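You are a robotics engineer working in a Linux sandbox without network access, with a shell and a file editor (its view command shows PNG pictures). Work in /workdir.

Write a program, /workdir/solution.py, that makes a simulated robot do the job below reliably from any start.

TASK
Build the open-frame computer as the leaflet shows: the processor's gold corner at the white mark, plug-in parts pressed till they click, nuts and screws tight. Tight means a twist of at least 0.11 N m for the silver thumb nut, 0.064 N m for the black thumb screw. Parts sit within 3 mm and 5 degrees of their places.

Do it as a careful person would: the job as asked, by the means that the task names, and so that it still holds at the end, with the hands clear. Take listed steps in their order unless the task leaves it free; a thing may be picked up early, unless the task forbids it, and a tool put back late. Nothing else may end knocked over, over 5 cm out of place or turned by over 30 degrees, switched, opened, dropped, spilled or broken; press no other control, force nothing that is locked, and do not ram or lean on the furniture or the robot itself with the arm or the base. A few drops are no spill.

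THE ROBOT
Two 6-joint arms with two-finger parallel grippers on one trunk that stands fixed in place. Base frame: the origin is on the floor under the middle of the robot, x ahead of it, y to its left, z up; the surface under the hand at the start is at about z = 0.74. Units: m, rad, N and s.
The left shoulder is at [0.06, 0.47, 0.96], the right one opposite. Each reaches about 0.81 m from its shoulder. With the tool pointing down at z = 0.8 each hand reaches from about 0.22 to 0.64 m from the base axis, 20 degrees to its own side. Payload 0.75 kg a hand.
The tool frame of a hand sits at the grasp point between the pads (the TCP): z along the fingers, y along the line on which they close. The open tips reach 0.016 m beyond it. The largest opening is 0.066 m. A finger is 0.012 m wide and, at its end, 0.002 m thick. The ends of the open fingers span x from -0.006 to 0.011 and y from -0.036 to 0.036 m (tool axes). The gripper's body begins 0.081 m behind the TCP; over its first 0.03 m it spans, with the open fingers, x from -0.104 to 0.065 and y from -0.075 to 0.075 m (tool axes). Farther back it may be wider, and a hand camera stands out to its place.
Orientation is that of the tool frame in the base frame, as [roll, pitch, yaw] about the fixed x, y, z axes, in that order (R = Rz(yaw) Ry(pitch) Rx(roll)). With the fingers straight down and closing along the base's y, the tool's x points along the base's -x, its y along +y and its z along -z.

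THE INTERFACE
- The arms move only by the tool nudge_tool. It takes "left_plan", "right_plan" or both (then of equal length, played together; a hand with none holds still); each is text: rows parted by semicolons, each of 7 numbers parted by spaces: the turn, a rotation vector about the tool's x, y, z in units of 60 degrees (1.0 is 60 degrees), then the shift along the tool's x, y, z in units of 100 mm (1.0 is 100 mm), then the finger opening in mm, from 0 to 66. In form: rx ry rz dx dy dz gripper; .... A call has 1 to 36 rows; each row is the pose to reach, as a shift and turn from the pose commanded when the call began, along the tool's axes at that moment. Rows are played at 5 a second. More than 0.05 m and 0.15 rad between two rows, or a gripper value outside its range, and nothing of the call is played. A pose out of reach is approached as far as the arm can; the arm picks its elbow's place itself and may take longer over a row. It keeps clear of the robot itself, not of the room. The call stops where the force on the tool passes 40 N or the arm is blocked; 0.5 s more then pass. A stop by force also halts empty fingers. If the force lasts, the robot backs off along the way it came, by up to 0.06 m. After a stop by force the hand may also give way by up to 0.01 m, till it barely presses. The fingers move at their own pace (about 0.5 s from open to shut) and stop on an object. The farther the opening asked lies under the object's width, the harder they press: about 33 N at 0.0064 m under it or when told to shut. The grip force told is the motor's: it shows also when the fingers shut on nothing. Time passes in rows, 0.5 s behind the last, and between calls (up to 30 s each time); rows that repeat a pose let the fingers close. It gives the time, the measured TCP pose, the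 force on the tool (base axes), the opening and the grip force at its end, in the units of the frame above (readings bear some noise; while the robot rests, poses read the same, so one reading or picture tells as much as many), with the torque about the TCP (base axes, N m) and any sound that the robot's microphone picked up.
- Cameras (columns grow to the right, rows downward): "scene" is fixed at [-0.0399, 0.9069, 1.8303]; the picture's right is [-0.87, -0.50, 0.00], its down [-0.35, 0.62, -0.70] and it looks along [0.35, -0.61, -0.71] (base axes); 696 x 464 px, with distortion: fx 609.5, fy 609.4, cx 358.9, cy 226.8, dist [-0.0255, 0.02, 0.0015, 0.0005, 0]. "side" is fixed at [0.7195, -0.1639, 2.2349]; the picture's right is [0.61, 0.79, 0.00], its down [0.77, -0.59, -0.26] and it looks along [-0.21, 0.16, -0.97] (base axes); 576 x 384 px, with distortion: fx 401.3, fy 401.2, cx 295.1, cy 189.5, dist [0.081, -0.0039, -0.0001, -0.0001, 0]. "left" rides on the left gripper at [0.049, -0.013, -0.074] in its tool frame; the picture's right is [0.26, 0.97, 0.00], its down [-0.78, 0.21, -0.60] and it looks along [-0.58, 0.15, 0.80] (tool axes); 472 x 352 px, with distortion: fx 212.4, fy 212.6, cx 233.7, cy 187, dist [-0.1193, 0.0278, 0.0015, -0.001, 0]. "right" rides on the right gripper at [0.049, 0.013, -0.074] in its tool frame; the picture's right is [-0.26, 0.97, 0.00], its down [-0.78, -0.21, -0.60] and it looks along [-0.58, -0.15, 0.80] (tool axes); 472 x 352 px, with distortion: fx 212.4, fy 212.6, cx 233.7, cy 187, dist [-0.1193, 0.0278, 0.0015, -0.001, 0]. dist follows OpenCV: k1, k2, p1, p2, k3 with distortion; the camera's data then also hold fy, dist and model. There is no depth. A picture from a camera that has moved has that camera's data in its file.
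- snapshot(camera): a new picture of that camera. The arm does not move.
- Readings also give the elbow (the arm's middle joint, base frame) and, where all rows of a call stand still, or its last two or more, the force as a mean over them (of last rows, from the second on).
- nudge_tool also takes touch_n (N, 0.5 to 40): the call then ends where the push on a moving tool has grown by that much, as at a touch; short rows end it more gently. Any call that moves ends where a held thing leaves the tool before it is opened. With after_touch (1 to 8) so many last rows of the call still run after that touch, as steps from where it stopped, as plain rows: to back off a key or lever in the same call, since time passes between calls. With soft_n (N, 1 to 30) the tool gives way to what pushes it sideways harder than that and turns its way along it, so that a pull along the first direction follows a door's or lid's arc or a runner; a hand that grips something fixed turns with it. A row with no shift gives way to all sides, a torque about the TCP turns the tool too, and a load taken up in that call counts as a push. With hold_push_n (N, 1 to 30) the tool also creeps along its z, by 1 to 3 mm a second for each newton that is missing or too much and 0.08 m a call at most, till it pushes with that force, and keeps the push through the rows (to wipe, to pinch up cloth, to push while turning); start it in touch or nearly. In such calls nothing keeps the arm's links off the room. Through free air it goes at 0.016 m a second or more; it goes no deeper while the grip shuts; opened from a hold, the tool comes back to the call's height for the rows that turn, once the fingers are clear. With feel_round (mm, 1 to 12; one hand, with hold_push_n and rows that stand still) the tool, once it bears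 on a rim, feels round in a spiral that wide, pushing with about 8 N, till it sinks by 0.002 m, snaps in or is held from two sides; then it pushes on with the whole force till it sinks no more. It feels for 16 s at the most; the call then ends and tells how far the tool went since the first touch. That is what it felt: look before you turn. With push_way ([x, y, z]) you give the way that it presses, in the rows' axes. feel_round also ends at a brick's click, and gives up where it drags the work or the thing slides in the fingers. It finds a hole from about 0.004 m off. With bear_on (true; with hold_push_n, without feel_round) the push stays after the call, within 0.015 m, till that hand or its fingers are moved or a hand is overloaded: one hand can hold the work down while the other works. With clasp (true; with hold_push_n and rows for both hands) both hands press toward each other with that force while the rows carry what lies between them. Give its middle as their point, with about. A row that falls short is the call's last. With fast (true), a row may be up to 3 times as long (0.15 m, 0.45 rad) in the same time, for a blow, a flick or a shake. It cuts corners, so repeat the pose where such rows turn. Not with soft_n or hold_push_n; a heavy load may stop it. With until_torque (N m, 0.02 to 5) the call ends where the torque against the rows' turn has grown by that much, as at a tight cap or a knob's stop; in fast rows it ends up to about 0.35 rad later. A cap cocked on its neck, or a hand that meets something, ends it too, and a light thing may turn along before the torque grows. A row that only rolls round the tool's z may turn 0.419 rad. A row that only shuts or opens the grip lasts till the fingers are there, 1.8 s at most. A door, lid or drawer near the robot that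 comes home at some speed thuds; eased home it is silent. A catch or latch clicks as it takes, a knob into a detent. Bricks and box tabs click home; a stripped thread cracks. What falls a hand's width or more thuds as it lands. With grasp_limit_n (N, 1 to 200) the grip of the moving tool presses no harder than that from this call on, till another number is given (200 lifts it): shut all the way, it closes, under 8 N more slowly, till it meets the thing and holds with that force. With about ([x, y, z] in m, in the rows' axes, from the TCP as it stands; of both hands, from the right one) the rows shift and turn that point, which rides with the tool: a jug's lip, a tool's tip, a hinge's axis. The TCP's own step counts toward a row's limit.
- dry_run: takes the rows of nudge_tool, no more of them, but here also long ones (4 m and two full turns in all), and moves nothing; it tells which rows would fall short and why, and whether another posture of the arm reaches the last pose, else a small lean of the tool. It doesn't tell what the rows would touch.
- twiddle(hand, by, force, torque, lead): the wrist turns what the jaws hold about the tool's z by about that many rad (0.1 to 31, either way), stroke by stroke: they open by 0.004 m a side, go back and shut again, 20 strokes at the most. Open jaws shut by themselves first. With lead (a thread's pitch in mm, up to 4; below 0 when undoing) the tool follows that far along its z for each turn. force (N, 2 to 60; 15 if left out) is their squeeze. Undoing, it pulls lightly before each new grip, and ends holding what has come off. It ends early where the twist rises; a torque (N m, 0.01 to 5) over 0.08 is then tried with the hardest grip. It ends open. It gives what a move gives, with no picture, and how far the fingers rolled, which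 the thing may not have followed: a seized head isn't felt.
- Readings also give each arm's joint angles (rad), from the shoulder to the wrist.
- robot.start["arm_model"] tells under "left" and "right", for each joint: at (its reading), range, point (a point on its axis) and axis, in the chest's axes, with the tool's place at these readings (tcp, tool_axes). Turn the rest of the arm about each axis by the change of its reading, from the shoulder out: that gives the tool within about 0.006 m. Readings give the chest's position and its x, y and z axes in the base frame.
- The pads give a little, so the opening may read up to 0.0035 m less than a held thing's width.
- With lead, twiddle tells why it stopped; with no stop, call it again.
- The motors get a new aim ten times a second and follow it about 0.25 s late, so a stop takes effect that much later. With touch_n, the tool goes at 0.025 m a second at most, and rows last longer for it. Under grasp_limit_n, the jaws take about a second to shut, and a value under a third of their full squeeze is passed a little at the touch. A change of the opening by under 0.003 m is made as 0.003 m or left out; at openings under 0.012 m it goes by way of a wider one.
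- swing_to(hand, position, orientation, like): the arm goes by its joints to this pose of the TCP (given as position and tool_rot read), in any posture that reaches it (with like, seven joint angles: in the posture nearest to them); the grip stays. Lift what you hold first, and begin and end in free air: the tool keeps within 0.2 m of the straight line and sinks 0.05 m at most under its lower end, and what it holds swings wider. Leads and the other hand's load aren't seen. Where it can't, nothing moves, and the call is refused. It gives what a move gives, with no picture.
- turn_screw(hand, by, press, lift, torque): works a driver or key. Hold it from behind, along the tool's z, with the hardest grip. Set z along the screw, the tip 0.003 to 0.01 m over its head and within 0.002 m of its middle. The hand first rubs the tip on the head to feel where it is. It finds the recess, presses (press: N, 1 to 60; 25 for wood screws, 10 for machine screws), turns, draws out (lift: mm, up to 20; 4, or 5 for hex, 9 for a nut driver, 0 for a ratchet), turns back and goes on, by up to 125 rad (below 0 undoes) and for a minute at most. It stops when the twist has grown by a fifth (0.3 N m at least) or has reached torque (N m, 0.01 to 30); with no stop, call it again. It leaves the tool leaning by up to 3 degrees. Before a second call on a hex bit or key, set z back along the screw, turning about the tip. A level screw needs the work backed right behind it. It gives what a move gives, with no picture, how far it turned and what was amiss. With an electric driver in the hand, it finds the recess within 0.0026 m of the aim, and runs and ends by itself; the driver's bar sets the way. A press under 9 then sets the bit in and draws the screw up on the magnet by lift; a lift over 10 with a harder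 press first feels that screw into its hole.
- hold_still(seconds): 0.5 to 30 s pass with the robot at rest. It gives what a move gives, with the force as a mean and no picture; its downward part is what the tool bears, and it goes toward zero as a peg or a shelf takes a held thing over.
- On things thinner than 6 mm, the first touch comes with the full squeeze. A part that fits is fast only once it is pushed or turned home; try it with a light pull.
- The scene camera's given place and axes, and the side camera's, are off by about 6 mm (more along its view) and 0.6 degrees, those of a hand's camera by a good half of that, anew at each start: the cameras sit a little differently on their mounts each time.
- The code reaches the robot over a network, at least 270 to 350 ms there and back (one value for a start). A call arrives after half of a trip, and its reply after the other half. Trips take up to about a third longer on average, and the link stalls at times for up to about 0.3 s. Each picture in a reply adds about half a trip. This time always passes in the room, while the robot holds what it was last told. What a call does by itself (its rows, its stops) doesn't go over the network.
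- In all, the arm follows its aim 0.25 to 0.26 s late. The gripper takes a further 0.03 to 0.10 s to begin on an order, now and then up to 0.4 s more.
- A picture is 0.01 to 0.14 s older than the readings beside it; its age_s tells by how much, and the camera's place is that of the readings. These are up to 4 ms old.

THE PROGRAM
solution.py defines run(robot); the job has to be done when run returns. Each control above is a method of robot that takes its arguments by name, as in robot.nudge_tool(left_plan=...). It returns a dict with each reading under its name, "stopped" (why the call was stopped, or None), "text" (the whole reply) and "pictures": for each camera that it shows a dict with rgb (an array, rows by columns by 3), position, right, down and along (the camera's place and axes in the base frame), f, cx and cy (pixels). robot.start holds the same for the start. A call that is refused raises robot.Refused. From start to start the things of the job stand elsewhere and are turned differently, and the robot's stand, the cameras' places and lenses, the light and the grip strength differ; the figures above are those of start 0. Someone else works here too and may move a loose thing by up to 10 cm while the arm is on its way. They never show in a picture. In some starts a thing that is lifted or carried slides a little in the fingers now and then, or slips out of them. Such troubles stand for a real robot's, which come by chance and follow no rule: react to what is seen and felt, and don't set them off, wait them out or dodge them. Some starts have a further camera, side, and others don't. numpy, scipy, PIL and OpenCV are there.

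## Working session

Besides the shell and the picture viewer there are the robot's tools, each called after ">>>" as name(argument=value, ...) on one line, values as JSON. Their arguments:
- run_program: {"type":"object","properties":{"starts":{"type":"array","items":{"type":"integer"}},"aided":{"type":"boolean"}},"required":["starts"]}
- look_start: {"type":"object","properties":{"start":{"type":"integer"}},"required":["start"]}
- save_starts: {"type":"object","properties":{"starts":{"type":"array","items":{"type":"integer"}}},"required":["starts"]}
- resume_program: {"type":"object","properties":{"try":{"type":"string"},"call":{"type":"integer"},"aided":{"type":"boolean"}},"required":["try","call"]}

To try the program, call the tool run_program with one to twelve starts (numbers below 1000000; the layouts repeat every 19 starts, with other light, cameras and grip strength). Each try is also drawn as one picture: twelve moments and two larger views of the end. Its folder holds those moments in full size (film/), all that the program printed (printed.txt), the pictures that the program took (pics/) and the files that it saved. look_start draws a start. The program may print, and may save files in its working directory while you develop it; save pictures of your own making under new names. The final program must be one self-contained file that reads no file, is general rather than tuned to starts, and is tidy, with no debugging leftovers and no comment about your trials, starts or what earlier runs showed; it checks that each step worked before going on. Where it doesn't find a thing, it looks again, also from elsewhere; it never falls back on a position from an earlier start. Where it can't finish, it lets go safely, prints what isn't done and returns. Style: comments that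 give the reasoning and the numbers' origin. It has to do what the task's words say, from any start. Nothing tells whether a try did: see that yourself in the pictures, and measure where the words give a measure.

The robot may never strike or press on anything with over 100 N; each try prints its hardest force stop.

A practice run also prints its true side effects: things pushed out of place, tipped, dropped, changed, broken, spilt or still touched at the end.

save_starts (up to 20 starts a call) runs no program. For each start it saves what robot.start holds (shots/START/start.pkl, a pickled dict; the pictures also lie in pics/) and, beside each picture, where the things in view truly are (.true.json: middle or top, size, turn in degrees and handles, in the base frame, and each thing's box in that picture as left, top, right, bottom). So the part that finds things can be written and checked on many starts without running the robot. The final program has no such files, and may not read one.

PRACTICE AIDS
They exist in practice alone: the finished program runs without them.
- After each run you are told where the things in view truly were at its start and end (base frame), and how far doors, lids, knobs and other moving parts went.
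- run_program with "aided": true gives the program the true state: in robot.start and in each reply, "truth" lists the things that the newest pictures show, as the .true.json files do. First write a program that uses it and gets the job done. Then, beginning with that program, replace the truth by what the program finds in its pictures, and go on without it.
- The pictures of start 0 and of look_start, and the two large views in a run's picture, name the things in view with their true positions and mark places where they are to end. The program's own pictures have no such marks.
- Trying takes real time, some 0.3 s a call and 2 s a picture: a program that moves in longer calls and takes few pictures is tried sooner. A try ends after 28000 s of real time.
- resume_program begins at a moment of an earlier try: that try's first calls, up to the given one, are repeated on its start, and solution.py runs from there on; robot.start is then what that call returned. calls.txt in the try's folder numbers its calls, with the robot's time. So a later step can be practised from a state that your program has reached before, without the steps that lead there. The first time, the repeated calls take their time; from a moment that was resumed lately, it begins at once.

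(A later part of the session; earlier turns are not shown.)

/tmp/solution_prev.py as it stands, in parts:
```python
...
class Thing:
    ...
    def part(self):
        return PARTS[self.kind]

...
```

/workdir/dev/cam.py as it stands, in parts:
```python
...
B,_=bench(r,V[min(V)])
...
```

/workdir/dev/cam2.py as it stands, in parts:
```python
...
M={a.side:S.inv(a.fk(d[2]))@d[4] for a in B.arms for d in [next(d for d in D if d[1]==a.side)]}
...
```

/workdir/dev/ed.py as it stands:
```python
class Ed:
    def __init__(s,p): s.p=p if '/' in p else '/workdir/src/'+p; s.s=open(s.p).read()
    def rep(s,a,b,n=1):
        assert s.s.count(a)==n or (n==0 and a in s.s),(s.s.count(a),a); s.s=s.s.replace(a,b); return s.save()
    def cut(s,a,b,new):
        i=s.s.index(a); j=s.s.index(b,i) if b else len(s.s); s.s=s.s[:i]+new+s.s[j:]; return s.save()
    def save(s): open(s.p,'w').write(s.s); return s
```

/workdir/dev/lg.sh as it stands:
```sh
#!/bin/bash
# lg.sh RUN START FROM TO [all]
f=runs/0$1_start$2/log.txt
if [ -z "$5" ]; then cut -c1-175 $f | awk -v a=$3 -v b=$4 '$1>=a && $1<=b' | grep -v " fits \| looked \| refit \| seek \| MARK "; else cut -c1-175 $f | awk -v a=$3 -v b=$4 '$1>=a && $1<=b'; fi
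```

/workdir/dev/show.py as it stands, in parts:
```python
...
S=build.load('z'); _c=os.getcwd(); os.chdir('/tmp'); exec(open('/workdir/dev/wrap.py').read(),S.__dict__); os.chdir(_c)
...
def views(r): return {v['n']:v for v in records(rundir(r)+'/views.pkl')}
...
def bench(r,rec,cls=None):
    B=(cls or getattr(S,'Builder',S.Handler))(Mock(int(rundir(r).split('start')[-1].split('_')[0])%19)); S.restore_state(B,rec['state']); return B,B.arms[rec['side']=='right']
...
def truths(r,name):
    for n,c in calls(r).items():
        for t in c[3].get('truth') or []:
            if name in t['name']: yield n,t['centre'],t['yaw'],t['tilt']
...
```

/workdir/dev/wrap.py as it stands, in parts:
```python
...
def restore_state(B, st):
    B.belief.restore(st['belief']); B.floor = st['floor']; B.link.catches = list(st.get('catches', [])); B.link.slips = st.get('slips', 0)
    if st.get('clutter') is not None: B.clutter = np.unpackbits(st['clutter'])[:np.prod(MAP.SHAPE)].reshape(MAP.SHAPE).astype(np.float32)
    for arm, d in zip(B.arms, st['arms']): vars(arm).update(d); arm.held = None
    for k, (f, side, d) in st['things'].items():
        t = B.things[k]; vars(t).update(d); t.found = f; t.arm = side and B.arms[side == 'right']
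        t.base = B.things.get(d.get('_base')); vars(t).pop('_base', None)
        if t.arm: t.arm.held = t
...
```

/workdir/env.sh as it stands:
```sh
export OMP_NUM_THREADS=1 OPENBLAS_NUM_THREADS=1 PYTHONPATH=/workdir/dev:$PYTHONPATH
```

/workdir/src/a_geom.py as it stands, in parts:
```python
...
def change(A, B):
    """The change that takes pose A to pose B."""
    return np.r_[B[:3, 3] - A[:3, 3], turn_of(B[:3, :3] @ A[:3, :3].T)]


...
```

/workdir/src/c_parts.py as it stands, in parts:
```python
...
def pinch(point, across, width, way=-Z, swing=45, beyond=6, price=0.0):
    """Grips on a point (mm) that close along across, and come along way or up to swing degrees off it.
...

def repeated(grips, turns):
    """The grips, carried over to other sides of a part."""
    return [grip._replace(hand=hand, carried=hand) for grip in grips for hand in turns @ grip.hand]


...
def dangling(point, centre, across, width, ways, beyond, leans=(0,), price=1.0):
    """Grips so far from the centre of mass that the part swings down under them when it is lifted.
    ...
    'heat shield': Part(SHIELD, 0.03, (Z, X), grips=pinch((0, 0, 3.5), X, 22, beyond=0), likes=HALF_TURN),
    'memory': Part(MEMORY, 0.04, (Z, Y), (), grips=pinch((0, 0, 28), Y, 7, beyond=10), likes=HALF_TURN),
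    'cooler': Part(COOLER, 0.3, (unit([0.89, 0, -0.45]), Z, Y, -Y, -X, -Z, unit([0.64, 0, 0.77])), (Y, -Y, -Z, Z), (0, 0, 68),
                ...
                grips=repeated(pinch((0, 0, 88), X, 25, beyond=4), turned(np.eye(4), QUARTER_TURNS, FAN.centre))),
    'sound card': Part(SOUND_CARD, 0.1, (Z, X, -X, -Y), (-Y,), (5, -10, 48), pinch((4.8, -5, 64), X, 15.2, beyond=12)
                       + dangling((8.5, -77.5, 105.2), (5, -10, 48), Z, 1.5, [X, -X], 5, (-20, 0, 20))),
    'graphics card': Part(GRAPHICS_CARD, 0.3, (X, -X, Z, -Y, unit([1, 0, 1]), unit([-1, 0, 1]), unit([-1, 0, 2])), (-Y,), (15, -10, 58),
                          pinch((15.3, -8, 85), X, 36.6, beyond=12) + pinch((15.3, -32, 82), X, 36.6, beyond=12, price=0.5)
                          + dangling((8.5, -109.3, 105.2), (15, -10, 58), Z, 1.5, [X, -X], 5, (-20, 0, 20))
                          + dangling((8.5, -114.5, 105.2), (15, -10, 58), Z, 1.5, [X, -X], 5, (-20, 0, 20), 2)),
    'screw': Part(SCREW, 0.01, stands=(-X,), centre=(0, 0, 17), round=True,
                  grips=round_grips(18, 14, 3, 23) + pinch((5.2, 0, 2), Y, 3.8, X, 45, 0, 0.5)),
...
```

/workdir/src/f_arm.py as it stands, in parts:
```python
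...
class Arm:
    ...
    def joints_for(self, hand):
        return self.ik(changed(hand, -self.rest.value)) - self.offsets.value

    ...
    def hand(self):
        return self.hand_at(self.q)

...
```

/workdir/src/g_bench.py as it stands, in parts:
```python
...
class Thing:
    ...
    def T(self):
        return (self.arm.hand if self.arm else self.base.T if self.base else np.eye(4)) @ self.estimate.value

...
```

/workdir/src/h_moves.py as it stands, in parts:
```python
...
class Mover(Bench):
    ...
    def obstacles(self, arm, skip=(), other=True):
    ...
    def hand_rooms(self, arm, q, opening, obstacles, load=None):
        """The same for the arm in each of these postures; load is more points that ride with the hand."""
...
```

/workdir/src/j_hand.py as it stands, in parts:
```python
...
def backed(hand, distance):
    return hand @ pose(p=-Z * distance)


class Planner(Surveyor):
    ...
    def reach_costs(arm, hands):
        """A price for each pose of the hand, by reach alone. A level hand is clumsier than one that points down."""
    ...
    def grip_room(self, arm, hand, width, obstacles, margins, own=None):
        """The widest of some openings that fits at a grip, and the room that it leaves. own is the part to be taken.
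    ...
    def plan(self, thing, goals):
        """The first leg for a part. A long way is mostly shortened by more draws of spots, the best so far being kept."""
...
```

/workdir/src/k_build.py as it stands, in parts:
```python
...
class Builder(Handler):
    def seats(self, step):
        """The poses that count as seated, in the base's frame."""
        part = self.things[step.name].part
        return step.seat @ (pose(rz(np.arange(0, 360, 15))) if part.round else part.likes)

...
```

View /tmp/a.png

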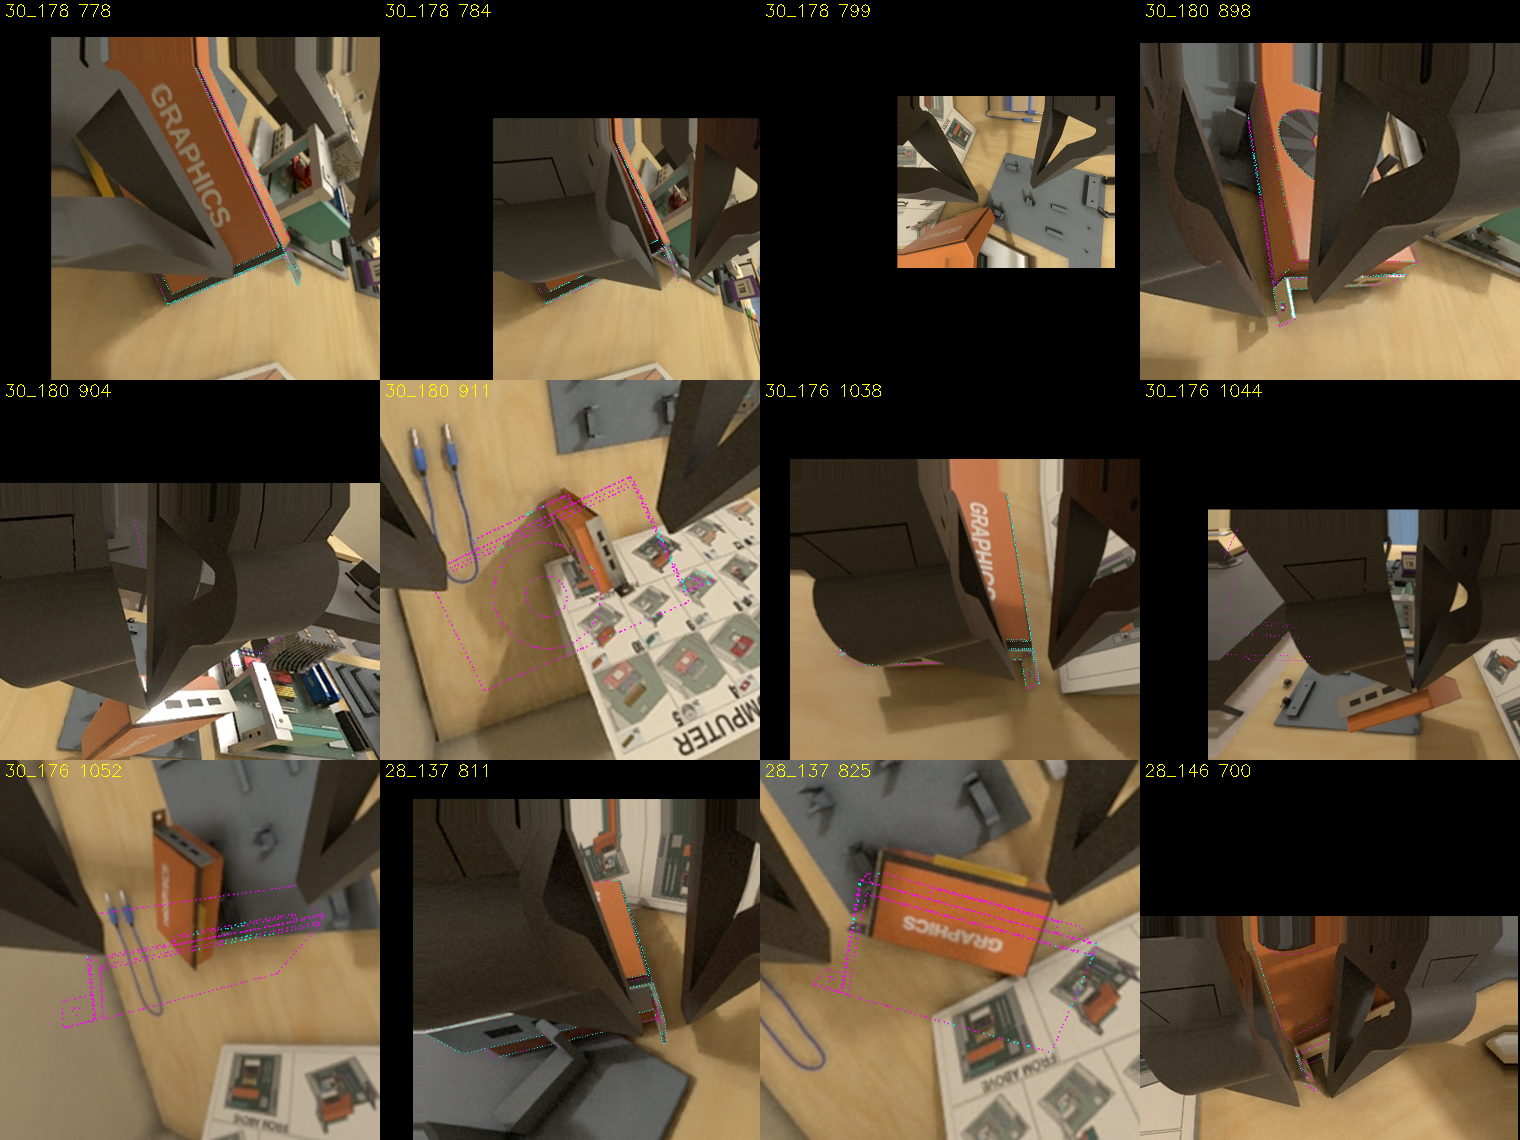

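```bash
cd /workdir; . ./env.sh; cd dev; ../dev/lg.sh 30 178 791 812 | cut -c1-160; cat > why2.py <<'E'
from show import *
r,n,name=sys.argv[1],int(sys.argv[2]),sys.argv[3]; V=views(r); n=min(V,key=lambda k:abs(k-n)); B,arm=bench(r,V[n]); th=B.things[name]
print(n,th.found,np.round(th.T,3)); print([x for x in truths(r,name.split()[0]) if x[0]==n])
if not th.found: th.found=True
for arm in B.arms:
    hands=th.T@np.array([g.hand for g in th.part.grips]); c=B.reach_costs(arm,hands); obs=B.obstacles(arm,[th],other=False); names=['table','wall','stand']+[t.name for t in B.things.values() if t.found and t is not th]+['keepoff','upper']
    for k in np.argsort(c)[:int(sys.argv[4])]:
        if not np.isfinite(c[k]): break
        g=th.part.grips[k]; room,op=B.grip_room(arm,hands[k],g.width,obs,(0,3,5,7,10),(th.part.shape,th.T))
        q=arm.joints_for(np.array([S.backed(hands[k],d) for d in (0,.008,.02,.045)])); rr=B.hand_rooms(arm,q,op,obs).min(1)
        print(arm.side,k,'%.1f'%c[k],np.round(g.hand[:3,3]*1e3),np.round(hands[k][:3,2],2),'room %.1f'%(room*1e3),names[np.argmin(rr)],'%.1f'%(rr.min()*1e3))
st=[s for s in S.STEPS if s.name==name][0]; t=time.time()
try: leg=B.plan(th,B.things[st.base].T@B.seats(st)); print(leg.cost,leg.arm.side,leg.last,leg.grip.shove,np.round(leg.goal[:3,3],3))
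except S.Trouble as e: print(e)
print(time.time()-t)
E
timeout 250 python3 why2.py 30_178 810 "graphics card" 12;  timeout 200 python3 show.py 30_178:799,800,808,809,810 "graphics card" 0
```

```text
809 True [[-0.6  -0.79 -0.11  0.59]
 [ 0.68 -0.58  0.45 -0.19]
 [-0.42  0.2   0.89  0.76]
 [ 0.    0.    0.    1.  ]]
[(809, [0.592, -0.146, 0.797], 36.0, 27)]
right 2 0.5 [15. -6. 88.] [ 0.57 -0.01 -0.82] room -8.9 frame -8.9
right 4 0.5 [15. -6. 88.] [ 0.49 -0.1  -0.87] room -8.5 frame -7.7
right 28 0.6 [ 15. -30.  85.] [ 0.57 -0.01 -0.82] room -10.2 frame -8.3
right 0 0.7 [15. -5. 88.] [ 0.63  0.09 -0.77] room -9.6 frame -9.0
right 26 0.7 [ 15. -29.  85.] [ 0.63  0.09 -0.77] room -10.9 frame -9.7
right 30 0.8 [ 15. -30.  85.] [ 0.49 -0.1  -0.87] room -6.1 frame -6.1
right 6 0.9 [15. -6. 89.] [ 0.4  -0.2  -0.89] room -7.8 frame -5.9
right 1 1.3 [15. -5. 88.] [ 0.63  0.09 -0.77] room -9.4 frame -9.4
right 27 1.4 [ 15. -29.  85.] [ 0.63  0.09 -0.77] room -10.2 frame -9.1
no way to take the graphics card to its place
2.2762949466705322cut: runs/030_start178/log.txt: No such file or directory
```

View /tmp/a.png

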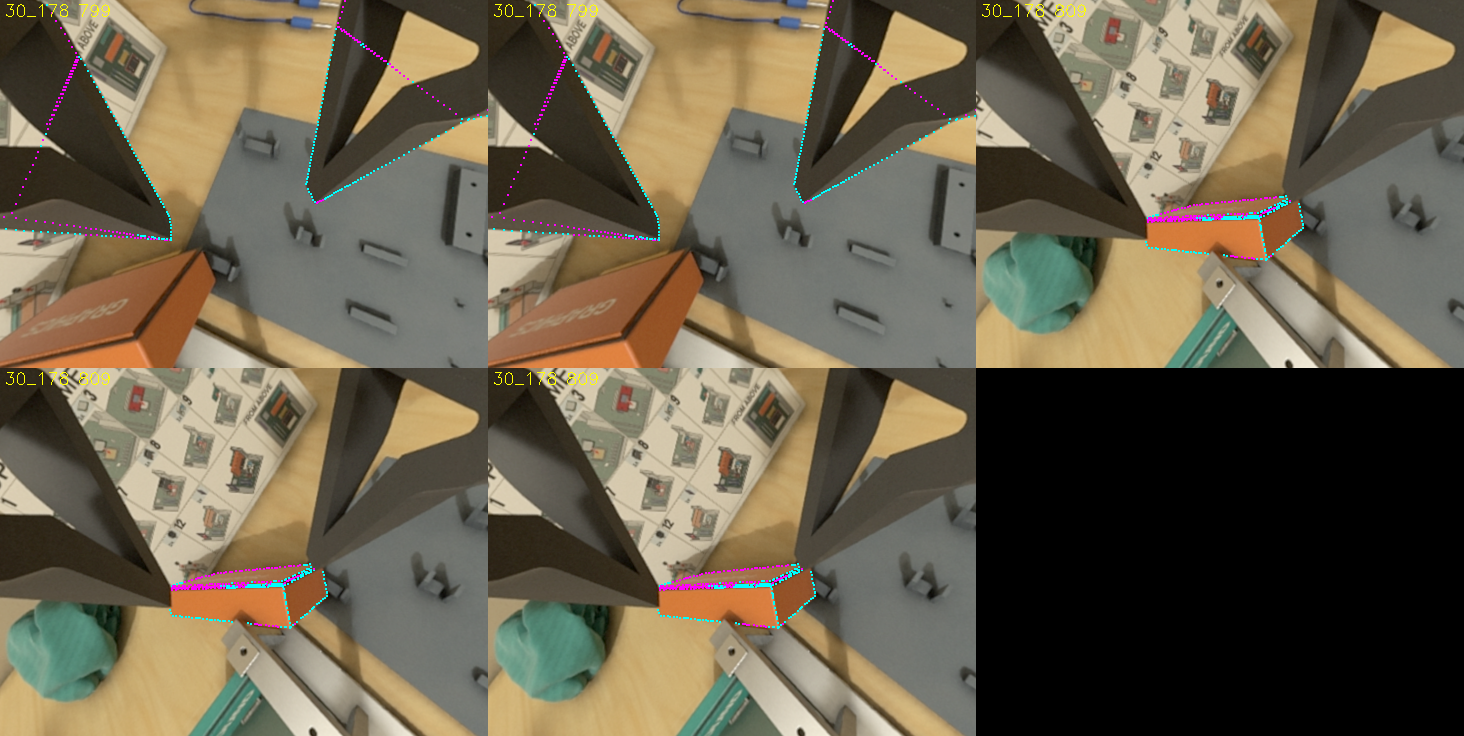

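```bash
cd /workdir; . ./env.sh; cd dev; cat > /tmp/e2.py <<'E'
from ed import Ed
e=Ed('c_parts.py')
e.rep('''def repeated(grips, turns):''','''def along_top(middle, way, shifts, across, width, beyond):
    """Grips on the top edge of a flat part, the dearer the farther from its centre of mass."""
    return [grip for shift in shifts for grip in pinch(middle + way * shift, across, width, beyond=beyond, price=(shift / 32) ** 2)]


def repeated(grips, turns):''')
e.rep("grips=pinch((0, 0, 28), Y, 7, beyond=10), likes","grips=along_top((0, 0, 28), X, (0, -35, 35), Y, 7, 10), likes")
e.rep("pinch((4.8, -5, 64), X, 15.2, beyond=12)","along_top((4.8, -5, 64), Y, (0, -35, 35), X, 15.2, 12)")
e.rep('''                          pinch((15.3, -8, 85), X, 36.6, beyond=12) + pinch((15.3, -32, 82), X, 36.6, beyond=12, price=0.5)
                          + dangling((8.5, -109.3, 105.2), (15, -10, 58), Z, 1.5, [X, -X], 5, (-20, 0, 20))
                          + dangling((8.5, -114.5, 105.2), (15, -10, 58), Z, 1.5, [X, -X], 5, (-20, 0, 20), 2)),
''','''                          along_top((15.3, -8, 84), Y, (0, -24, 28, -52, 56), X, 36.6, 12)
                          + pinch((15.3, 55, 58), X, 36.6, -Y, 45, 12, 2)
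                          + [grip for y, price in ((-105, 1), (-109.3, 2), (-114.5, 4))
                             for grip in dangling((8.5, y, 105.2), (15, -10, 58), Z, 1.5, [X, -X], 5, (-20, 0, 20), price)]),
''')
E
python3 /tmp/e2.py; (timeout 400 python3 -u dry.py 0,1,2,3,4,5,6,7,8 graphics > /tmp/d1.txt 2>&1 &); (timeout 400 python3 -u dry.py 9,10,11,12,13,14,15,16,17,18 graphics > /tmp/d2.txt 2>&1 &); cd ..; awk '/STEP memory 2/{f=1} /TROUBLE/&&f{n++} f&&n<2' runs/030_start176/log.txt | grep -v " fits \| looked \| refit " | cut -c1-150 | sed -n '1,200p' | grep -v "press \|settle" | head -60
```

```text
461 1197 STEP memory 2
461 1197 LEG memory 2 left 1.14 True [-0.13 0.003 -0.992] [0.132 0.001 -0.991] [0.361 0.006 0.76] [-0.001 -0.001 1] True 
464 1209 confirm memory 2 0.324
472 1224 shut 6 7
474 1226 lifted 6 [-3.3 1 -0.3 -0 -8.7 0.7]
478 1242 over [3.9 -1.4 39.5] [-3 -9.9 0.7] [0.2 0.4 -1.1] 6
487 1256 hover [0.9 2.4 13.4] [0.241 0.194 0.166] [-0.3 0.9 -2.3] 6
493 1269 down [-1.6 2.8 4.8] [0.762 0.418 0.062] [-5.8 9.4 0.7] 6
494 1274 ring [-1.8 2.5 0.4] [0.757 0.543 -0.073] [-4.5 7.1 0.1] 6
495 1278 ring [1.1 2.1 -3.1] [0.871 0.376 -0.066] [2 -1.1 2.1] 6
496 1283 ring [1.5 2.1 -3.4] [0.749 0.148 0.022] [-6.9 13.7 3] 6
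497 1288 ring [1.7 1.9 -3.6] [1.1 0.1 0.2] [-4.5 9 6] 6
499 1288 seen [0.8 2 -4.5] [1.1 -0.2 -0.1] [-4.5 9 6] 6
500 1292 slid [0.9 2 -4.5] [0.657 -0.176 0.11] [7.4 -10.5 2.7] 6
505 1307 rocked [-1.5 6.6 -5.7] [1.2 0.1 -0.1] [-3.4 5.8 17.2] 6
509 1312 home? [-2.6 5.3 -3.7] [0.82 0.303 -0.002] [-0.6 2.1 -1.1] 6
516 1325 hover [1.8 0.1 13.9] [0.177 -0.289 -0.313] [5.8 -8.8 -2] 6
517 1328 down [-1.2 2.7 3.7] [0.703 0.362 -0.017] [-8.2 13.5 1.7] 6
518 1333 ring [-2.4 3.2 -2.8] [0.914 0.433 -0.087] [-5.8 10.6 0.2] 6
519 1338 ring [-0.8 1.7 -4.6] [0.685 0.205 -0.119] [-6.9 11.3 3] 6
520 1343 ring [-0.5 1.4 -4.8] [0.962 0.37 0.103] [-7 12.3 9.2] 6
521 1348 ring [-0.3 1.6 -4.9] [1.4 0.4 0] [-6.9 10.7 7.7] 6
523 1348 seen [-0.3 1.8 -4.8] [1.1 -0.2 -0.1] [-6.9 10.7 7.7] 6
524 1351 slid [-0.3 2.3 -4.9] [0.442 -0.049 -0.176] [4.4 -5.9 5.8] 6
529 1367 rocked [-1.4 2.9 -5.5] [0.708 -0.05 -0.158] [-1.3 1.3 17.6] 6
534 1383 rocked [-1.1 7.8 -6.8] [1.3 0.1 0.1] [-6.8 12 20.1] 6
538 1387 home? [-1.8 6.2 -4.6] [0.675 0.167 -0.167] [0.1 0.4 -1.2] 6
544 1398 hover [1.3 -0.9 20.7] [-0.215 -0.189 -0.107] [-5 9.1 -1.9] 6
545 1402 down [-1.1 1.9 5.1] [0.368 0.244 -0.077] [-3.6 5 0.9] 6
546 1406 ring [-1.5 1.9 0] [0.532 0.368 -0.195] [-5.4 8.8 -0.5] 6
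547 1411 ring [1.3 1.6 -4.5] [0.757 0.37 -0.057] [4.6 -8.2 3.3] 6
548 1416 ring [1.2 1.6 -4.7] [0.635 0.198 0.033] [3.6 -3.1 5.3] 6
549 1421 ring [1.4 1.6 -4.7] [0.69 0.196 0.098] [-5 10.2 3.4] 6
551 1421 seen [1.1 1.7 -4.8] [0.605 -0.229 -0.112] [-5 10.2 3.4] 6
552 1424 slid [0.9 1.7 -4.8] [0.31 0.053 0.089] [-1.8 3.8 0] 6
557 1440 rocked [0.3 4.5 -5.6] [0.815 -0.053 -0.175] [-4.4 6.2 14.8] 6
561 1444 home? [-0.4 4.4 -4.6] [0.68 -0.019 -0.073] [-1 0.9 -0.7] 6
568 1457 hover [0.5 -0.3 17.1] [0.128 -0.442 0.022] [0.6 -1.4 -2] 6
569 1461 down [-2.8 1.6 3.4] [0.596 0.387 -0.053] [-6.7 10.9 0.9] 6
570 1466 ring [-1.3 1.4 -3] [0.876 0.396 -0.158] [-0.2 -0.6 0.1] 6
571 1471 ring [0.1 1.7 -4.8] [0.875 0.399 -0.106] [-8.6 15.7 2.8] 6
572 1476 ring [0.2 1.6 -4.9] [0.754 0.226 -0.012] [-11.1 16 5.1] 6
573 1480 ring [0.4 1.6 -5.1] [1.2 0.4 0.1] [3.3 -4.7 6.3] 6
575 1480 seen [0.8 1.6 -5.1] [0.979 -0.156 -0.098] [3.3 -4.7 6.3] 6
576 1484 slid [0.8 1.6 -5.1] [0.113 -0.328 -0.039] [-4.9 9.1 3.7] 6
581 1500 rocked [0.3 3.5 -5.8] [0.797 -0.035 -0.261] [1.9 -1.3 17.1] 6
585 1504 home? [0.4 1.7 -5] [0.413 -0.178 -0.046] [7.7 -9.8 2.2] 6
593 1517 hover [1.1 2.7 16.6] [0.372 -0.226 -0.075] [-0.9 2.2 -3.8] 6
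596 1524 down [-1.7 1.1 2.1] [0.427 0.316 -0.093] [-1.8 2.3 0.8] 6
597 1529 ring [0.3 1.4 -2.1] [0.717 0.439 -0.183] [1.9 -1.3 0.3] 6
599 1529 seen [0.7 1.4 -2.5] [0.758 -0.049 -0.121] [1.9 -1.3 0.3] 6
600 1533 slid [-0.4 1.7 -4.9] [0.685 0.24 0.089] [-6.2 10.8 1.4] 6
605 1548 rocked [0.2 1.5 -5.5] [0.683 -0.043 -0.1] [2.3 -4.4 16.7] 6
610 1564 rocked [0.1 1.4 -6] [0.44 0.014 0.04] [2.5 -4.6 16.3] 6
615 1580 rocked [0.1 1.2 -5.9] [0.552 0.014 -0.065] [-4.6 6.2 17.5] 6.2
621 1596   * nudge_tool stopped in row 21 (left hand): the force on the tool passed its limit at 40 N (the readings are from after the stop); the comm
621 1596 rocked [1.1 1.2 -6] [0.411 0.519 0.571] [-0.5 0.6 0.7] 6.2
628 1607 home? [1.1 0.9 -4.9] [-0.117 -0.187 -0.027] [-0.9 2.1 3.1] 6.2
632 1615 hover [1 0.4 15.2] [0.074 -0.426 -0.012] [1.8 -3 -1.8] 6
633 1618 down [-1.8 1 2.2] [0.499 0.288 -0.024] [-1.2 2.3 0.6] 6
```

```bash
cd /workdir; . ./env.sh; dev/lg.sh 30 176 461 493 all | cut -c1-140; cd dev; timeout 200 python3 show.py 30_176:464,474,477,478,486,498,499,508 "memory 2,frame" 85; python3 -c "
from show import *
for x in truths('30_176','memory'):
    if x[0] in (464,474,477,486,499,508,523,551,600,640,660): print(x)"
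```

```text
461 1197 MARK memory 1
461 1197 TOOK memory 1 101 real 2.3e+03 cpu 169
461 1197 STEP memory 2
461 1197 LEG memory 2 left 1.14 True [-0.13 0.003 -0.992] [0.132 0.001 -0.991] [0.361 0.006 0.76] [-0.001 -0.001 1] True 
464 1209 confirm memory 2 0.324
466 1213 fits [[0.3 376.4]]
466 1213 settle [-0.1 0 2.7] [-0.77 -0.739 0.16]
468 1216 fits [[0.3 353.4]]
468 1216 settle [-2 -2.9 0.9] [-0.011 0.02 -0.165]
470 1219 fits [[0.4 341.1]]
470 1219 settle [1.3 0.2 2.2] [-0.509 -0.737 -0.059]
471 1222 settle [0.9 -0.5 2.8] [-0.323 -0.412 0.064]
472 1224 shut 6 7
474 1226 lifted 6 [-3.3 1 -0.3 -0 -8.7 0.7]
478 1242 looked [[0.4 218.8] [0.4 297.2]]
478 1242 over [3.9 -1.4 39.5] [-3 -9.9 0.7] [0.2 0.4 -1.1] 6
480 1246 fits [[0.4 330.4]]
480 1246 settle [2.6 2.6 -7.1] [0.627 0.259 0.079]
482 1250 fits [[0.4 341.2]]
482 1250 settle [-1.8 1.7 -1.4] [0.178 0.06 0.002]
484 1253 fits [[0.3 342.3]]
484 1253 settle [-1 -1.4 7.8] [-0.18 -0.448 0.024]
486 1256 fits [[0.4 343]]
486 1256 settle [-1.8 -2.2 3.6] [-0.196 -0.167 -0.186]
487 1256 refit frame 0.286 442 0.345 [-1.3 -7 0.3]
487 1256 looked [[0.5 149.5]]
487 1256 hover [0.9 2.4 13.4] [0.241 0.194 0.166] [-0.3 0.9 -2.3] 6
489 1260 fits [[0.3 345.7]]
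489 1260 settle [-1.4 -1.2 2.8] [-0.151 -0.32 -0.245]
490 1263 settle [0.8 -1.2 4.4] [0.031 -0.043 -0.01]
492 1265 fits [[0.4 344.6]]
492 1265 settle [-1.7 1.3 -2.5] [0.143 0.195 0.13]
493 1269 down [-1.6 2.8 4.8] [0.762 0.418 0.062] [-5.8 9.4 0.7] 6
(464, [0.359, -0.022, 0.779], 90.0, 2)
(464, [0.333, 0.139, 0.765], -93.0, 0)
(464, [0.387, 0.224, 0.754], -93.0, 0)
(474, [0.359, -0.022, 0.779], 90.0, 2)
(474, [0.334, 0.139, 0.792], -93.0, 1)
(474, [0.388, 0.225, 0.754], -93.0, 0)
(477, [0.359, -0.022, 0.779], 90.0, 2)
(477, [0.36, 0.006, 0.819], 91.0, 10)
(477, [0.388, 0.225, 0.754], -93.0, 0)
(486, [0.359, -0.022, 0.779], 90.0, 2)
(486, [0.362, 0.009, 0.795], 90.0, 3)
(486, [0.388, 0.225, 0.754], -93.0, 0)
(499, [0.359, -0.022, 0.779], 90.0, 2)
(499, [0.363, 0.009, 0.778], 90.0, 5)
(499, [0.388, 0.225, 0.754], -93.0, 0)
(508, [0.359, -0.022, 0.779], 90.0, 2)
(508, [0.361, 0.012, 0.778], 90.0, 4)
(508, [0.388, 0.225, 0.754], -93.0, 0)
(523, [0.359, -0.022, 0.779], 90.0, 2)
(523, [0.362, 0.009, 0.778], 90.0, 5)
(523, [0.388, 0.225, 0.754], -93.0, 0)
(551, [0.359, -0.022, 0.779], 90.0, 2)
(551, [0.364, 0.009, 0.778], 90.0, 5)
(551, [0.388, 0.225, 0.754], -93.0, 0)
(600, [0.359, -0.022, 0.779], 90.0, 2)
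(600, [0.363, 0.009, 0.778], 90.0, 5)
(600, [0.388, 0.225, 0.754], -93.0, 0)
(640, [0.359, -0.022, 0.779], 90.0, 2)
(640, [0.363, 0.008, 0.778], 90.0, 5)
(640, [0.388, 0.225, 0.754], -93.0, 0)
(660, [0.359, -0.022, 0.779], 90.0, 2)
(660, [0.362, 0.008, 0.778], 90.0, 6)
(660, [0.388, 0.225, 0.754], -93.0, 0)
```

View /tmp/a.png

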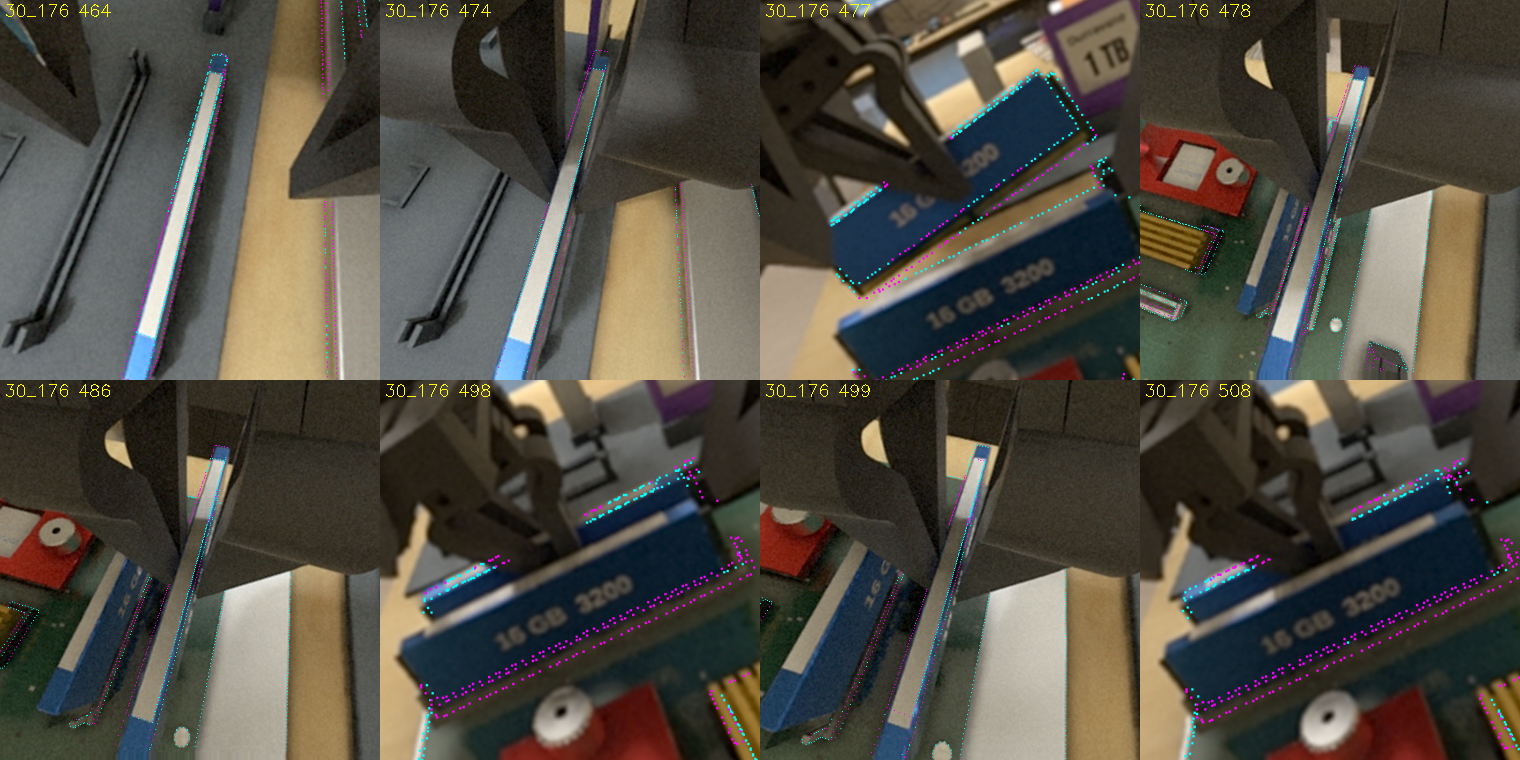

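```bash
cd /workdir; . ./env.sh; cd dev; cat cam2.py | head -50; ls -t fing*.py | head -1 | xargs cat | head -40; grep -m12 "fingers\|refit\|calib" ../runs/030_start176/log.txt
```

```text
import sys; sys.path.insert(0,'/workdir/dev')
from show import *
from scipy.optimize import least_squares
np.set_printoptions(precision=1,suppress=True,linewidth=170)
r=sys.argv[1]; D=pickle.load(open(f'/tmp/cam_{r}.pkl','rb')); V=views(r); B,_=bench(r,V[min(V)])
F0=D[0][7]
M={a.side:S.inv(a.fk(d[2]))@d[4] for a in B.arms for d in [next(d for d in D if d[1]==a.side)]}
def res(x,raw=False):
    F=S.changed(F0,x[24:30]*.01); out=[]
    for n,side,q,C,read,*_ in D:
        k=12*(side=='right'); arm=B.arms[side=='right']
        cam=arm.fk(q+x[k:k+6]*S.DEG)@S.changed(M[side],x[k+6:k+12]*np.repeat([S.MM,S.DEG],3))
        out.append(S.change(F,cam@S.inv(C))/np.repeat([S.MM,S.DEG],3))
    out=np.array(out)
    return out if raw else np.r_[(out/[1,1,1,.4,.4,.4]).ravel(),x[:24]/np.tile([2]*6+[8]*3+[.4]*3,2),x[26]*10,x[27:29]*3]
s=least_squares(res,np.zeros(30),loss='soft_l1'); x=s.x
for k,s in ((0,"left"),(12,"right")): print(s,x[k:k+6],"mount in camera axes",M[s][:3,:3].T@x[k+6:k+9],x[k+9:k+12])
R=res(x,True)
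for side in ('left','right'):
    k=np.array([d[1]==side for d in D]); print(side,k.sum(),'rms',np.sqrt((R[k]**2).mean(0)))
if len(sys.argv)>2:
    for d,e in list(zip(D,R))[:int(sys.argv[2])]: print(d[0],d[1][0],d[2],e,'%.2f'%d[5])
import sys,glob; sys.path.insert(0,'/workdir/dev')
from show import *
np.set_printoptions(precision=1,suppress=True,linewidth=170)
D=pickle.load(open('/tmp/fing.pkl','rb'))[int(sys.argv[1])::2]; A=[]
for st,side,rs in D:
    B=S.Builder(Mock(0)); arm=B.arms[side=='right']; o=[]
    pic,a=rs[0]; arm.q=a['q']; arm.width=a['width']; m0=arm.mount.value=S.inv(arm.fk(arm.q))@S.camera_pose(pic)
    rgb=np.maximum(rs[0][0]['rgb'],rs[1][0]['rgb']); rgb=np.maximum(rgb,np.percentile(rgb.max(2),20)).astype(np.uint8)
    pic={**pic,'rgb':rgb}
    saved=B.belief.saved(); res=[]
    for dz in (0,-7,7,-14,14):
        B.belief.restore(saved); arm.mount.value=S.moved(m0,m0[:3,2]*dz*S.MM)
        f=B.track_fingers(B.view(arm,pic)); res.append((f.quality,m0[:3,:3].T@S.change(m0,arm.mount.value)[:3]*1e3))
    b=max(res,key=lambda r:r[0]); rival=max([r[0] for r in res if np.abs(r[1]-b[1]).max()>2]+[0]); A.append(np.r_[b[1],b[0],b[0]-rival])
    if b[0]-rival<.06 or f'{st}{side[0]}' in '183r 181l 171l 138l 137l 124r 143r 161l 152l 122l 96l'.split(): print(st,side,'best %.2f rival %.2f'%(b[0],rival),b[1],['%.2f'%r[0] for r in res])
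A=np.array(A); print(len(A),'mean',A.mean(0).round(2).tolist(),'sd',A.std(0).round(2).tolist(),'max',np.abs(A).max(0),'min',A[:,-2:].min(0).round(2).tolist())
97 249 refit left tray 0.284 107 0.446 [-0.9 2.9 -0.3]
150 350 refit right tray 0.176 81 0.386 [-0.9 2.9 -0]
267 661 refit right tray 0.298 144 0.409 [-0 2.2 -0.1]
328 834 refit left tray 0.298 108 0.376 [-1.4 3.9 -0.2]
424 1106 refit frame 0.27 83.3 0.331 [5.2 0.1 -0.1]
487 1256 refit frame 0.286 442 0.345 [-1.3 -7 0.3]
498 1288 refit frame 0.132 426 0.331 [-2.7 -10.9 -0.2]
508 1312 refit frame 0.132 426 0.332 [-3 -9 -0.3]
516 1325 refit frame 0.125 424 0.317 [-3 -10.8 -0.4]
522 1348 refit frame 0.128 427 0.368 [-3.2 -4.2 -0.3]
537 1387 refit frame 0.127 428 0.355 [-3.1 -5.8 -0.3]
544 1398 refit frame 0.118 425 0.349 [-3.2 -5.1 -0.3]
```

```bash
cd /workdir; . ./env.sh; cat /tmp/d1.txt /tmp/d2.txt | grep -v "twist\|shove \|shoved\|^sim" | cut -c1-150; cd dev; head -30 cam.py; grep -c refit ../runs/030_start*/log.txt
```

```text
== layout 0
   0 LEG graphics card right 12.290684 False [ 0.01  0.13 -0.99] [ 0.01  0.13 -0.99] [ 0.66 -0.23  0.74] [ 1.   -0.01  0.09] True SHOVE
   20 LEG graphics card right 7.0882587 False [-0.08  0.13 -0.99] [ 0.06  0.04 -1.  ] [ 0.5  -0.55  0.82] [ 0. -1.  0.] False 
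   53 LEG graphics card right 1.3328259 True [ 0.45 -0.74 -0.5 ] [-0.01  0.5  -0.87] [ 0.44 -0.02  0.76] [0. 0. 1.] True 
  cpu 30.2 graphics card
== layout 1
== layout 9
"""cam.py RUN : camera poses relative to the frame, from the pictures alone"""
import sys,glob; sys.path.insert(0,'/workdir/dev')
from show import *
r=sys.argv[1]; V=views(r); out=[]
B,_=bench(r,V[min(V)])
for n in sorted(V)[:int(sys.argv[2])]:
    S.restore_state(B,V[n]['state']); arm=B.arms[V[n]['side']=='right']; fr=B.things['frame']
    if not fr.found: continue
    v=B.view(arm,V[n]['pic']); best=None
    for mm in (3,12,25):
        B.refresh(v); f=S.Fit(v,'frame',fr.T,S.spread(mm,mm/8))
        if best is None or f.quality>best.quality+.02: best=f
        if best.quality>.5 or best.weight<150: break
    if best.weight>250 and best.quality>.4:
        v.scene['frame']=(fr.part.shape,best.T); f=S.Fit(v,'frame',best.T,S.spread(3,.6))
        out.append((n,arm.side,arm.q.copy(),S.inv(f.T)@v.T,S.camera_pose(V[n]['pic']),f.quality,f.weight,fr.T.copy()))
pickle.dump(out,open(f'/tmp/cam_{r}.pkl','wb')); print(len(out))
../runs/030_start171/log.txt:17
../runs/030_start172/log.txt:23
../runs/030_start173/log.txt:31
../runs/030_start176/log.txt:37
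../runs/030_start178/log.txt:32
../runs/030_start180/log.txt:22
../runs/030_start181/log.txt:31
../runs/030_start183/log.txt:59
../runs/030_start184/log.txt:17
../runs/030_start185/log.txt:13
../runs/030_start188/log.txt:95
../runs/030_start189/log.txt:27
```

```bash
cd /workdir; . ./env.sh; cd dev; timeout 200 python3 cam.py 30_176 230; timeout 100 python3 cam2.py 30_176; python3 - <<'E'
from show import *
np.set_printoptions(precision=1,suppress=True,linewidth=170)
V=views('30_176'); ks=sorted(V); B,_=bench('30_176',V[ks[0]]); M={a.side:a.mount.value.copy() for a in B.arms}
for n in (ks[8],ks[20],ks[60],464,486):
    n=min(V,key=lambda k:abs(k-n)); S.restore_state(B,V[n]['state'])
    print(n,[(a.offsets.value/S.DEG,M[a.side][:3,:3].T@S.change(M[a.side],a.mount.value)[:3]*1e3) for a in B.arms])
E
cat /tmp/d1.txt /tmp/d2.txt | grep -v "twist\|shove \|shoved\|^sim" | cut -c1-150
```

```text
129
left [-1.   0.3 -0.5  2.7 -0.2  0.4] mount in camera axes [ 1.8 -1.   6.1] [ 0.2 -0.2  0. ]
right [ 0.2 -0.3  0.3 -1.1 -0.4 -3. ] mount in camera axes [ 0.7  1.6 -0.7] [ 0.2  0.2 -0.1]
left 52 rms [1.1 0.9 0.7 0.2 0.2 0.2]
right 77 rms [1.2 1.  1.  0.2 0.2 0.1]
17 [(array([-0.8,  0.2, -0.2,  2.7, -0.1,  1. ]), array([0.8, 0. , 4.7])), (array([ 0.3,  0.3, -0.4, -1. , -0.4, -3.2]), array([ 0.1,  0.9, -1.2]))]
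45 [(array([-1. ,  0.2, -0.2,  2.5, -0.1,  0.8]), array([ 0.9, -0.1,  4.7])), (array([ 0.5, -0.1, -0. , -1.2, -0.5, -2.9]), array([-0.1,  1.1, -1.2]))]
146 [(array([-0.9,  0.5, -0.6,  2.6,  0.1,  0.7]), array([ 1.1, -0. ,  4.6])), (array([ 0.6, -0. , -0.1, -1.3, -0.4, -2.9]), array([-0.2,  1.2, -1.3]))]
464 [(array([-0.8,  0.4, -0.5,  2.7, -0.1,  0.7]), array([ 0.9, -0.1,  4.8])), (array([ 0.5,  0. , -0.2, -1.4, -0.3, -2.8]), array([-0.2,  1.3, -1.2]))]
486 [(array([-0.8,  0.4, -0.5,  2.7, -0.1,  0.7]), array([ 0.8, -0.1,  4.8])), (array([ 0.5,  0. , -0.2, -1.4, -0.3, -2.8]), array([-0.2,  1.3, -1.2]))]
== layout 0
   0 LEG graphics card right 12.290684 False [ 0.01  0.13 -0.99] [ 0.01  0.13 -0.99] [ 0.66 -0.23  0.74] [ 1.   -0.01  0.09] True SHOVE
   20 LEG graphics card right 7.0882587 False [-0.08  0.13 -0.99] [ 0.06  0.04 -1.  ] [ 0.5  -0.55  0.82] [ 0. -1.  0.] False 
   53 LEG graphics card right 1.3328259 True [ 0.45 -0.74 -0.5 ] [-0.01  0.5  -0.87] [ 0.44 -0.02  0.76] [0. 0. 1.] True 
  cpu 30.2 graphics card
== layout 1
   0 LEG graphics card right 8.833174 False [-0.06 -0.04 -1.  ] [ 0.07  0.01 -1.  ] [ 0.24 -0.31  0.82] [ 0. -1.  0.] False 
   45 LEG graphics card right 3.4634924 True [ 0.15 -0.69 -0.71] [-0.    0.71 -0.71] [ 0.45 -0.12  0.76] [0. 0. 1.] True 
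  cpu 22.9 graphics card
== layout 2
   0 LEG graphics card right 9.752689 False [ 0.11  0.3  -0.95] [ 0.06  0.04 -1.  ] [ 0.53 -0.6   0.82] [ 0. -1.  0.] False 
   33 LEG graphics card right 1.2179627 True [ 0.45 -0.74 -0.5 ] [-0.    0.5  -0.87] [ 0.46 -0.07  0.76] [0. 0. 1.] True 
  cpu 19.1 graphics card
== layout 3
   0 LEG graphics card right 10.188607 False [ 0.34 -0.13 -0.93] [ 0.06  0.03 -1.  ] [ 0.54 -0.5   0.82] [ 0. -1.  0.] False 
   40 LEG graphics card right 1.5184907 True [ 0.33 -0.8  -0.5 ] [-0.    0.5  -0.86] [0.44 0.03 0.76] [0. 0. 1.] True 
  cpu 12.5 graphics card
== layout 4
   0 LEG graphics card right 6.8316383 False [-0.05 -0.   -1.  ] [ 0.05  0.04 -1.  ] [ 0.58 -0.55  0.82] [ 0. -1.  0.] False 
   38 LEG graphics card right 1.2555549 True [ 0.53 -0.68 -0.5 ] [ 0.    0.5  -0.86] [ 0.44 -0.02  0.76] [0. 0. 1.] True 
  cpu 17.3 graphics card
== layout 5
   0 LEG graphics card right 14.347339 False [ 0.43 -0.26 -0.86] [ 0.05 -0.03 -1.  ] [ 0.35 -0.49  0.82] [ 0. -1.  0.] False 
   39 LEG graphics card right 2.0488312 True [-0.48 -0.72 -0.5 ] [ 0.    0.5  -0.87] [ 0.44 -0.12  0.76] [0. 0. 1.] True 
  cpu 19.5 graphics card
== layout 6
   0 LEG graphics card right 9.651373 False [ 0.12  0.29 -0.95] [ 0.06  0.03 -1.  ] [ 0.54 -0.54  0.82] [ 0. -1.  0.] False 
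   35 LEG graphics card right 1.2529442 True [ 0.45 -0.74 -0.5 ] [ 0.    0.5  -0.87] [ 0.45 -0.02  0.76] [0. 0. 1.] True 
  cpu 20.9 graphics card
== layout 7
   0 LEG graphics card right 5.7034044 True [-0.04 -0.53 -0.85] [-0.    0.38 -0.92] [ 0.44 -0.02  0.76] [0. 0. 1.] True 
  cpu 7.9 graphics card
== layout 8
   0 LEG graphics card right 6.903281 False [-0.13  0.1  -0.99] [ 0.07  0.01 -1.  ] [ 0.51 -0.56  0.82] [ 0. -1.  0.] False 
   39 LEG graphics card right 1.2924372 True [ 0.16 -0.85 -0.5 ] [-0.    0.5  -0.87] [ 0.44 -0.02  0.76] [0. 0. 1.] True 
  cpu 22.5 graphics card
== layout 9
   0 LEG graphics card right 19.79384 False [ 0.36  0.13 -0.92] [ 0.37  0.1  -0.92] [ 0.51 -0.23  0.75] [ 1.    0.07 -0.  ] True SHOVE
   20 LEG graphics card right 13.848277 False [ 0.08  0.38 -0.92] [ 0.05  0.03 -1.  ] [ 0.56 -0.53  0.82] [ 0. -1.  0.] False 
   64 LEG graphics card right 1.2351633 True [ 0.46 -0.73 -0.5 ] [-0.    0.5  -0.87] [ 0.44 -0.02  0.76] [0. 0. 1.] True 
  cpu 66.1 graphics card
== layout 10
   0 LEG graphics card right 0.93370044 True [ 0.    0.38 -0.93] [-0.    0.38 -0.92] [ 0.44 -0.02  0.76] [0. 0. 1.] True 
  cpu 1.0 graphics card
== layout 11
   0 LEG graphics card right 0.87735045 True [ 0.    0.25 -0.97] [-0.    0.26 -0.97] [ 0.44 -0.02  0.76] [0. 0. 1.] True 
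  cpu 0.9 graphics card
== layout 12
   0 LEG graphics card right 10.448845 False [ 0.05  0.73 -0.68] [ 0.06  0.03 -1.  ] [ 0.51 -0.6   0.82] [ 0. -1.  0.] False 
   37 LEG graphics card right 1.2507721 True [ 0.37 -0.78 -0.5 ] [ 0.    0.5  -0.87] [ 0.44 -0.02  0.76] [-0.  0.  1.] True 
  cpu 13.7 graphics card
== layout 13
   0 LEG graphics card right 16.706444 False [ 0.02  0.38 -0.92] [-0.07  0.38 -0.92] [ 0.54 -0.4   0.75] [ 1.    0.01 -0.08] True SHOVE
   25 LEG graphics card right 9.765608 False [ 0.28 -0.08 -0.96] [ 0.07  0.02 -1.  ] [ 0.45 -0.55  0.82] [ 0. -1.  0.] False 
   65 LEG graphics card right 1.3109021 True [ 0.24 -0.83 -0.5 ] [ 0.    0.5  -0.87] [ 0.44 -0.02  0.76] [0. 0. 1.] True 
  cpu 32.0 graphics card
== layout 14
   0 LEG graphics card right 11.10541 False [-0.07  0.12 -0.99] [ 0.02  0.06 -1.  ] [ 0.6  -0.46  0.82] [ 0. -1.  0.] False 
   35 LEG graphics card right 1.8855233 True [ 0.88 -0.3  -0.38] [ 0.    0.38 -0.92] [0.45 0.03 0.76] [0. 0. 1.] True 
  cpu 15.4 graphics card
== layout 15
   0 LEG graphics card right 8.855759 False [-0.02 -0.01 -1.  ] [ 0.06  0.02 -1.  ] [ 0.49 -0.53  0.82] [ 0. -1.  0.] False 
   34 LEG graphics card right 2.2595577 True [ 0.29 -0.74 -0.61] [ 0.    0.61 -0.79] [0.49 0.03 0.76] [0. 0. 1.] True 
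  cpu 17.8 graphics card
== layout 16
   0 LEG graphics card right 17.429632 False [ 0.  0. -1.] [ 0.  0. -1.] [ 0.58 -0.32  0.75] [ 1.   -0.04 -0.06] True SHOVE
   20 LEG graphics card right 12.408576 False [ 0.1   0.31 -0.95] [ 0.06  0.02 -1.  ] [ 0.55 -0.54  0.82] [ 0. -1.  0.] False 
   57 LEG graphics card right 1.2618523 True [ 0.33 -0.8  -0.5 ] [-0.01  0.5  -0.87] [ 0.45 -0.02  0.76] [0. 0. 1.] True 
  cpu 52.1 graphics card
== layout 17
   0 LEG graphics card right 0.97237253 True [ 0.    0.38 -0.92] [ 0.    0.38 -0.92] [0.4  0.03 0.76] [0. 0. 1.] True 
  cpu 0.6 graphics card
== layout 18
   0 LEG graphics card right 0.96118695 True [ 0.    0.38 -0.93] [ 0.    0.38 -0.92] [0.4  0.03 0.76] [0. 0. 1.] True 
  cpu 0.6 graphics card
```

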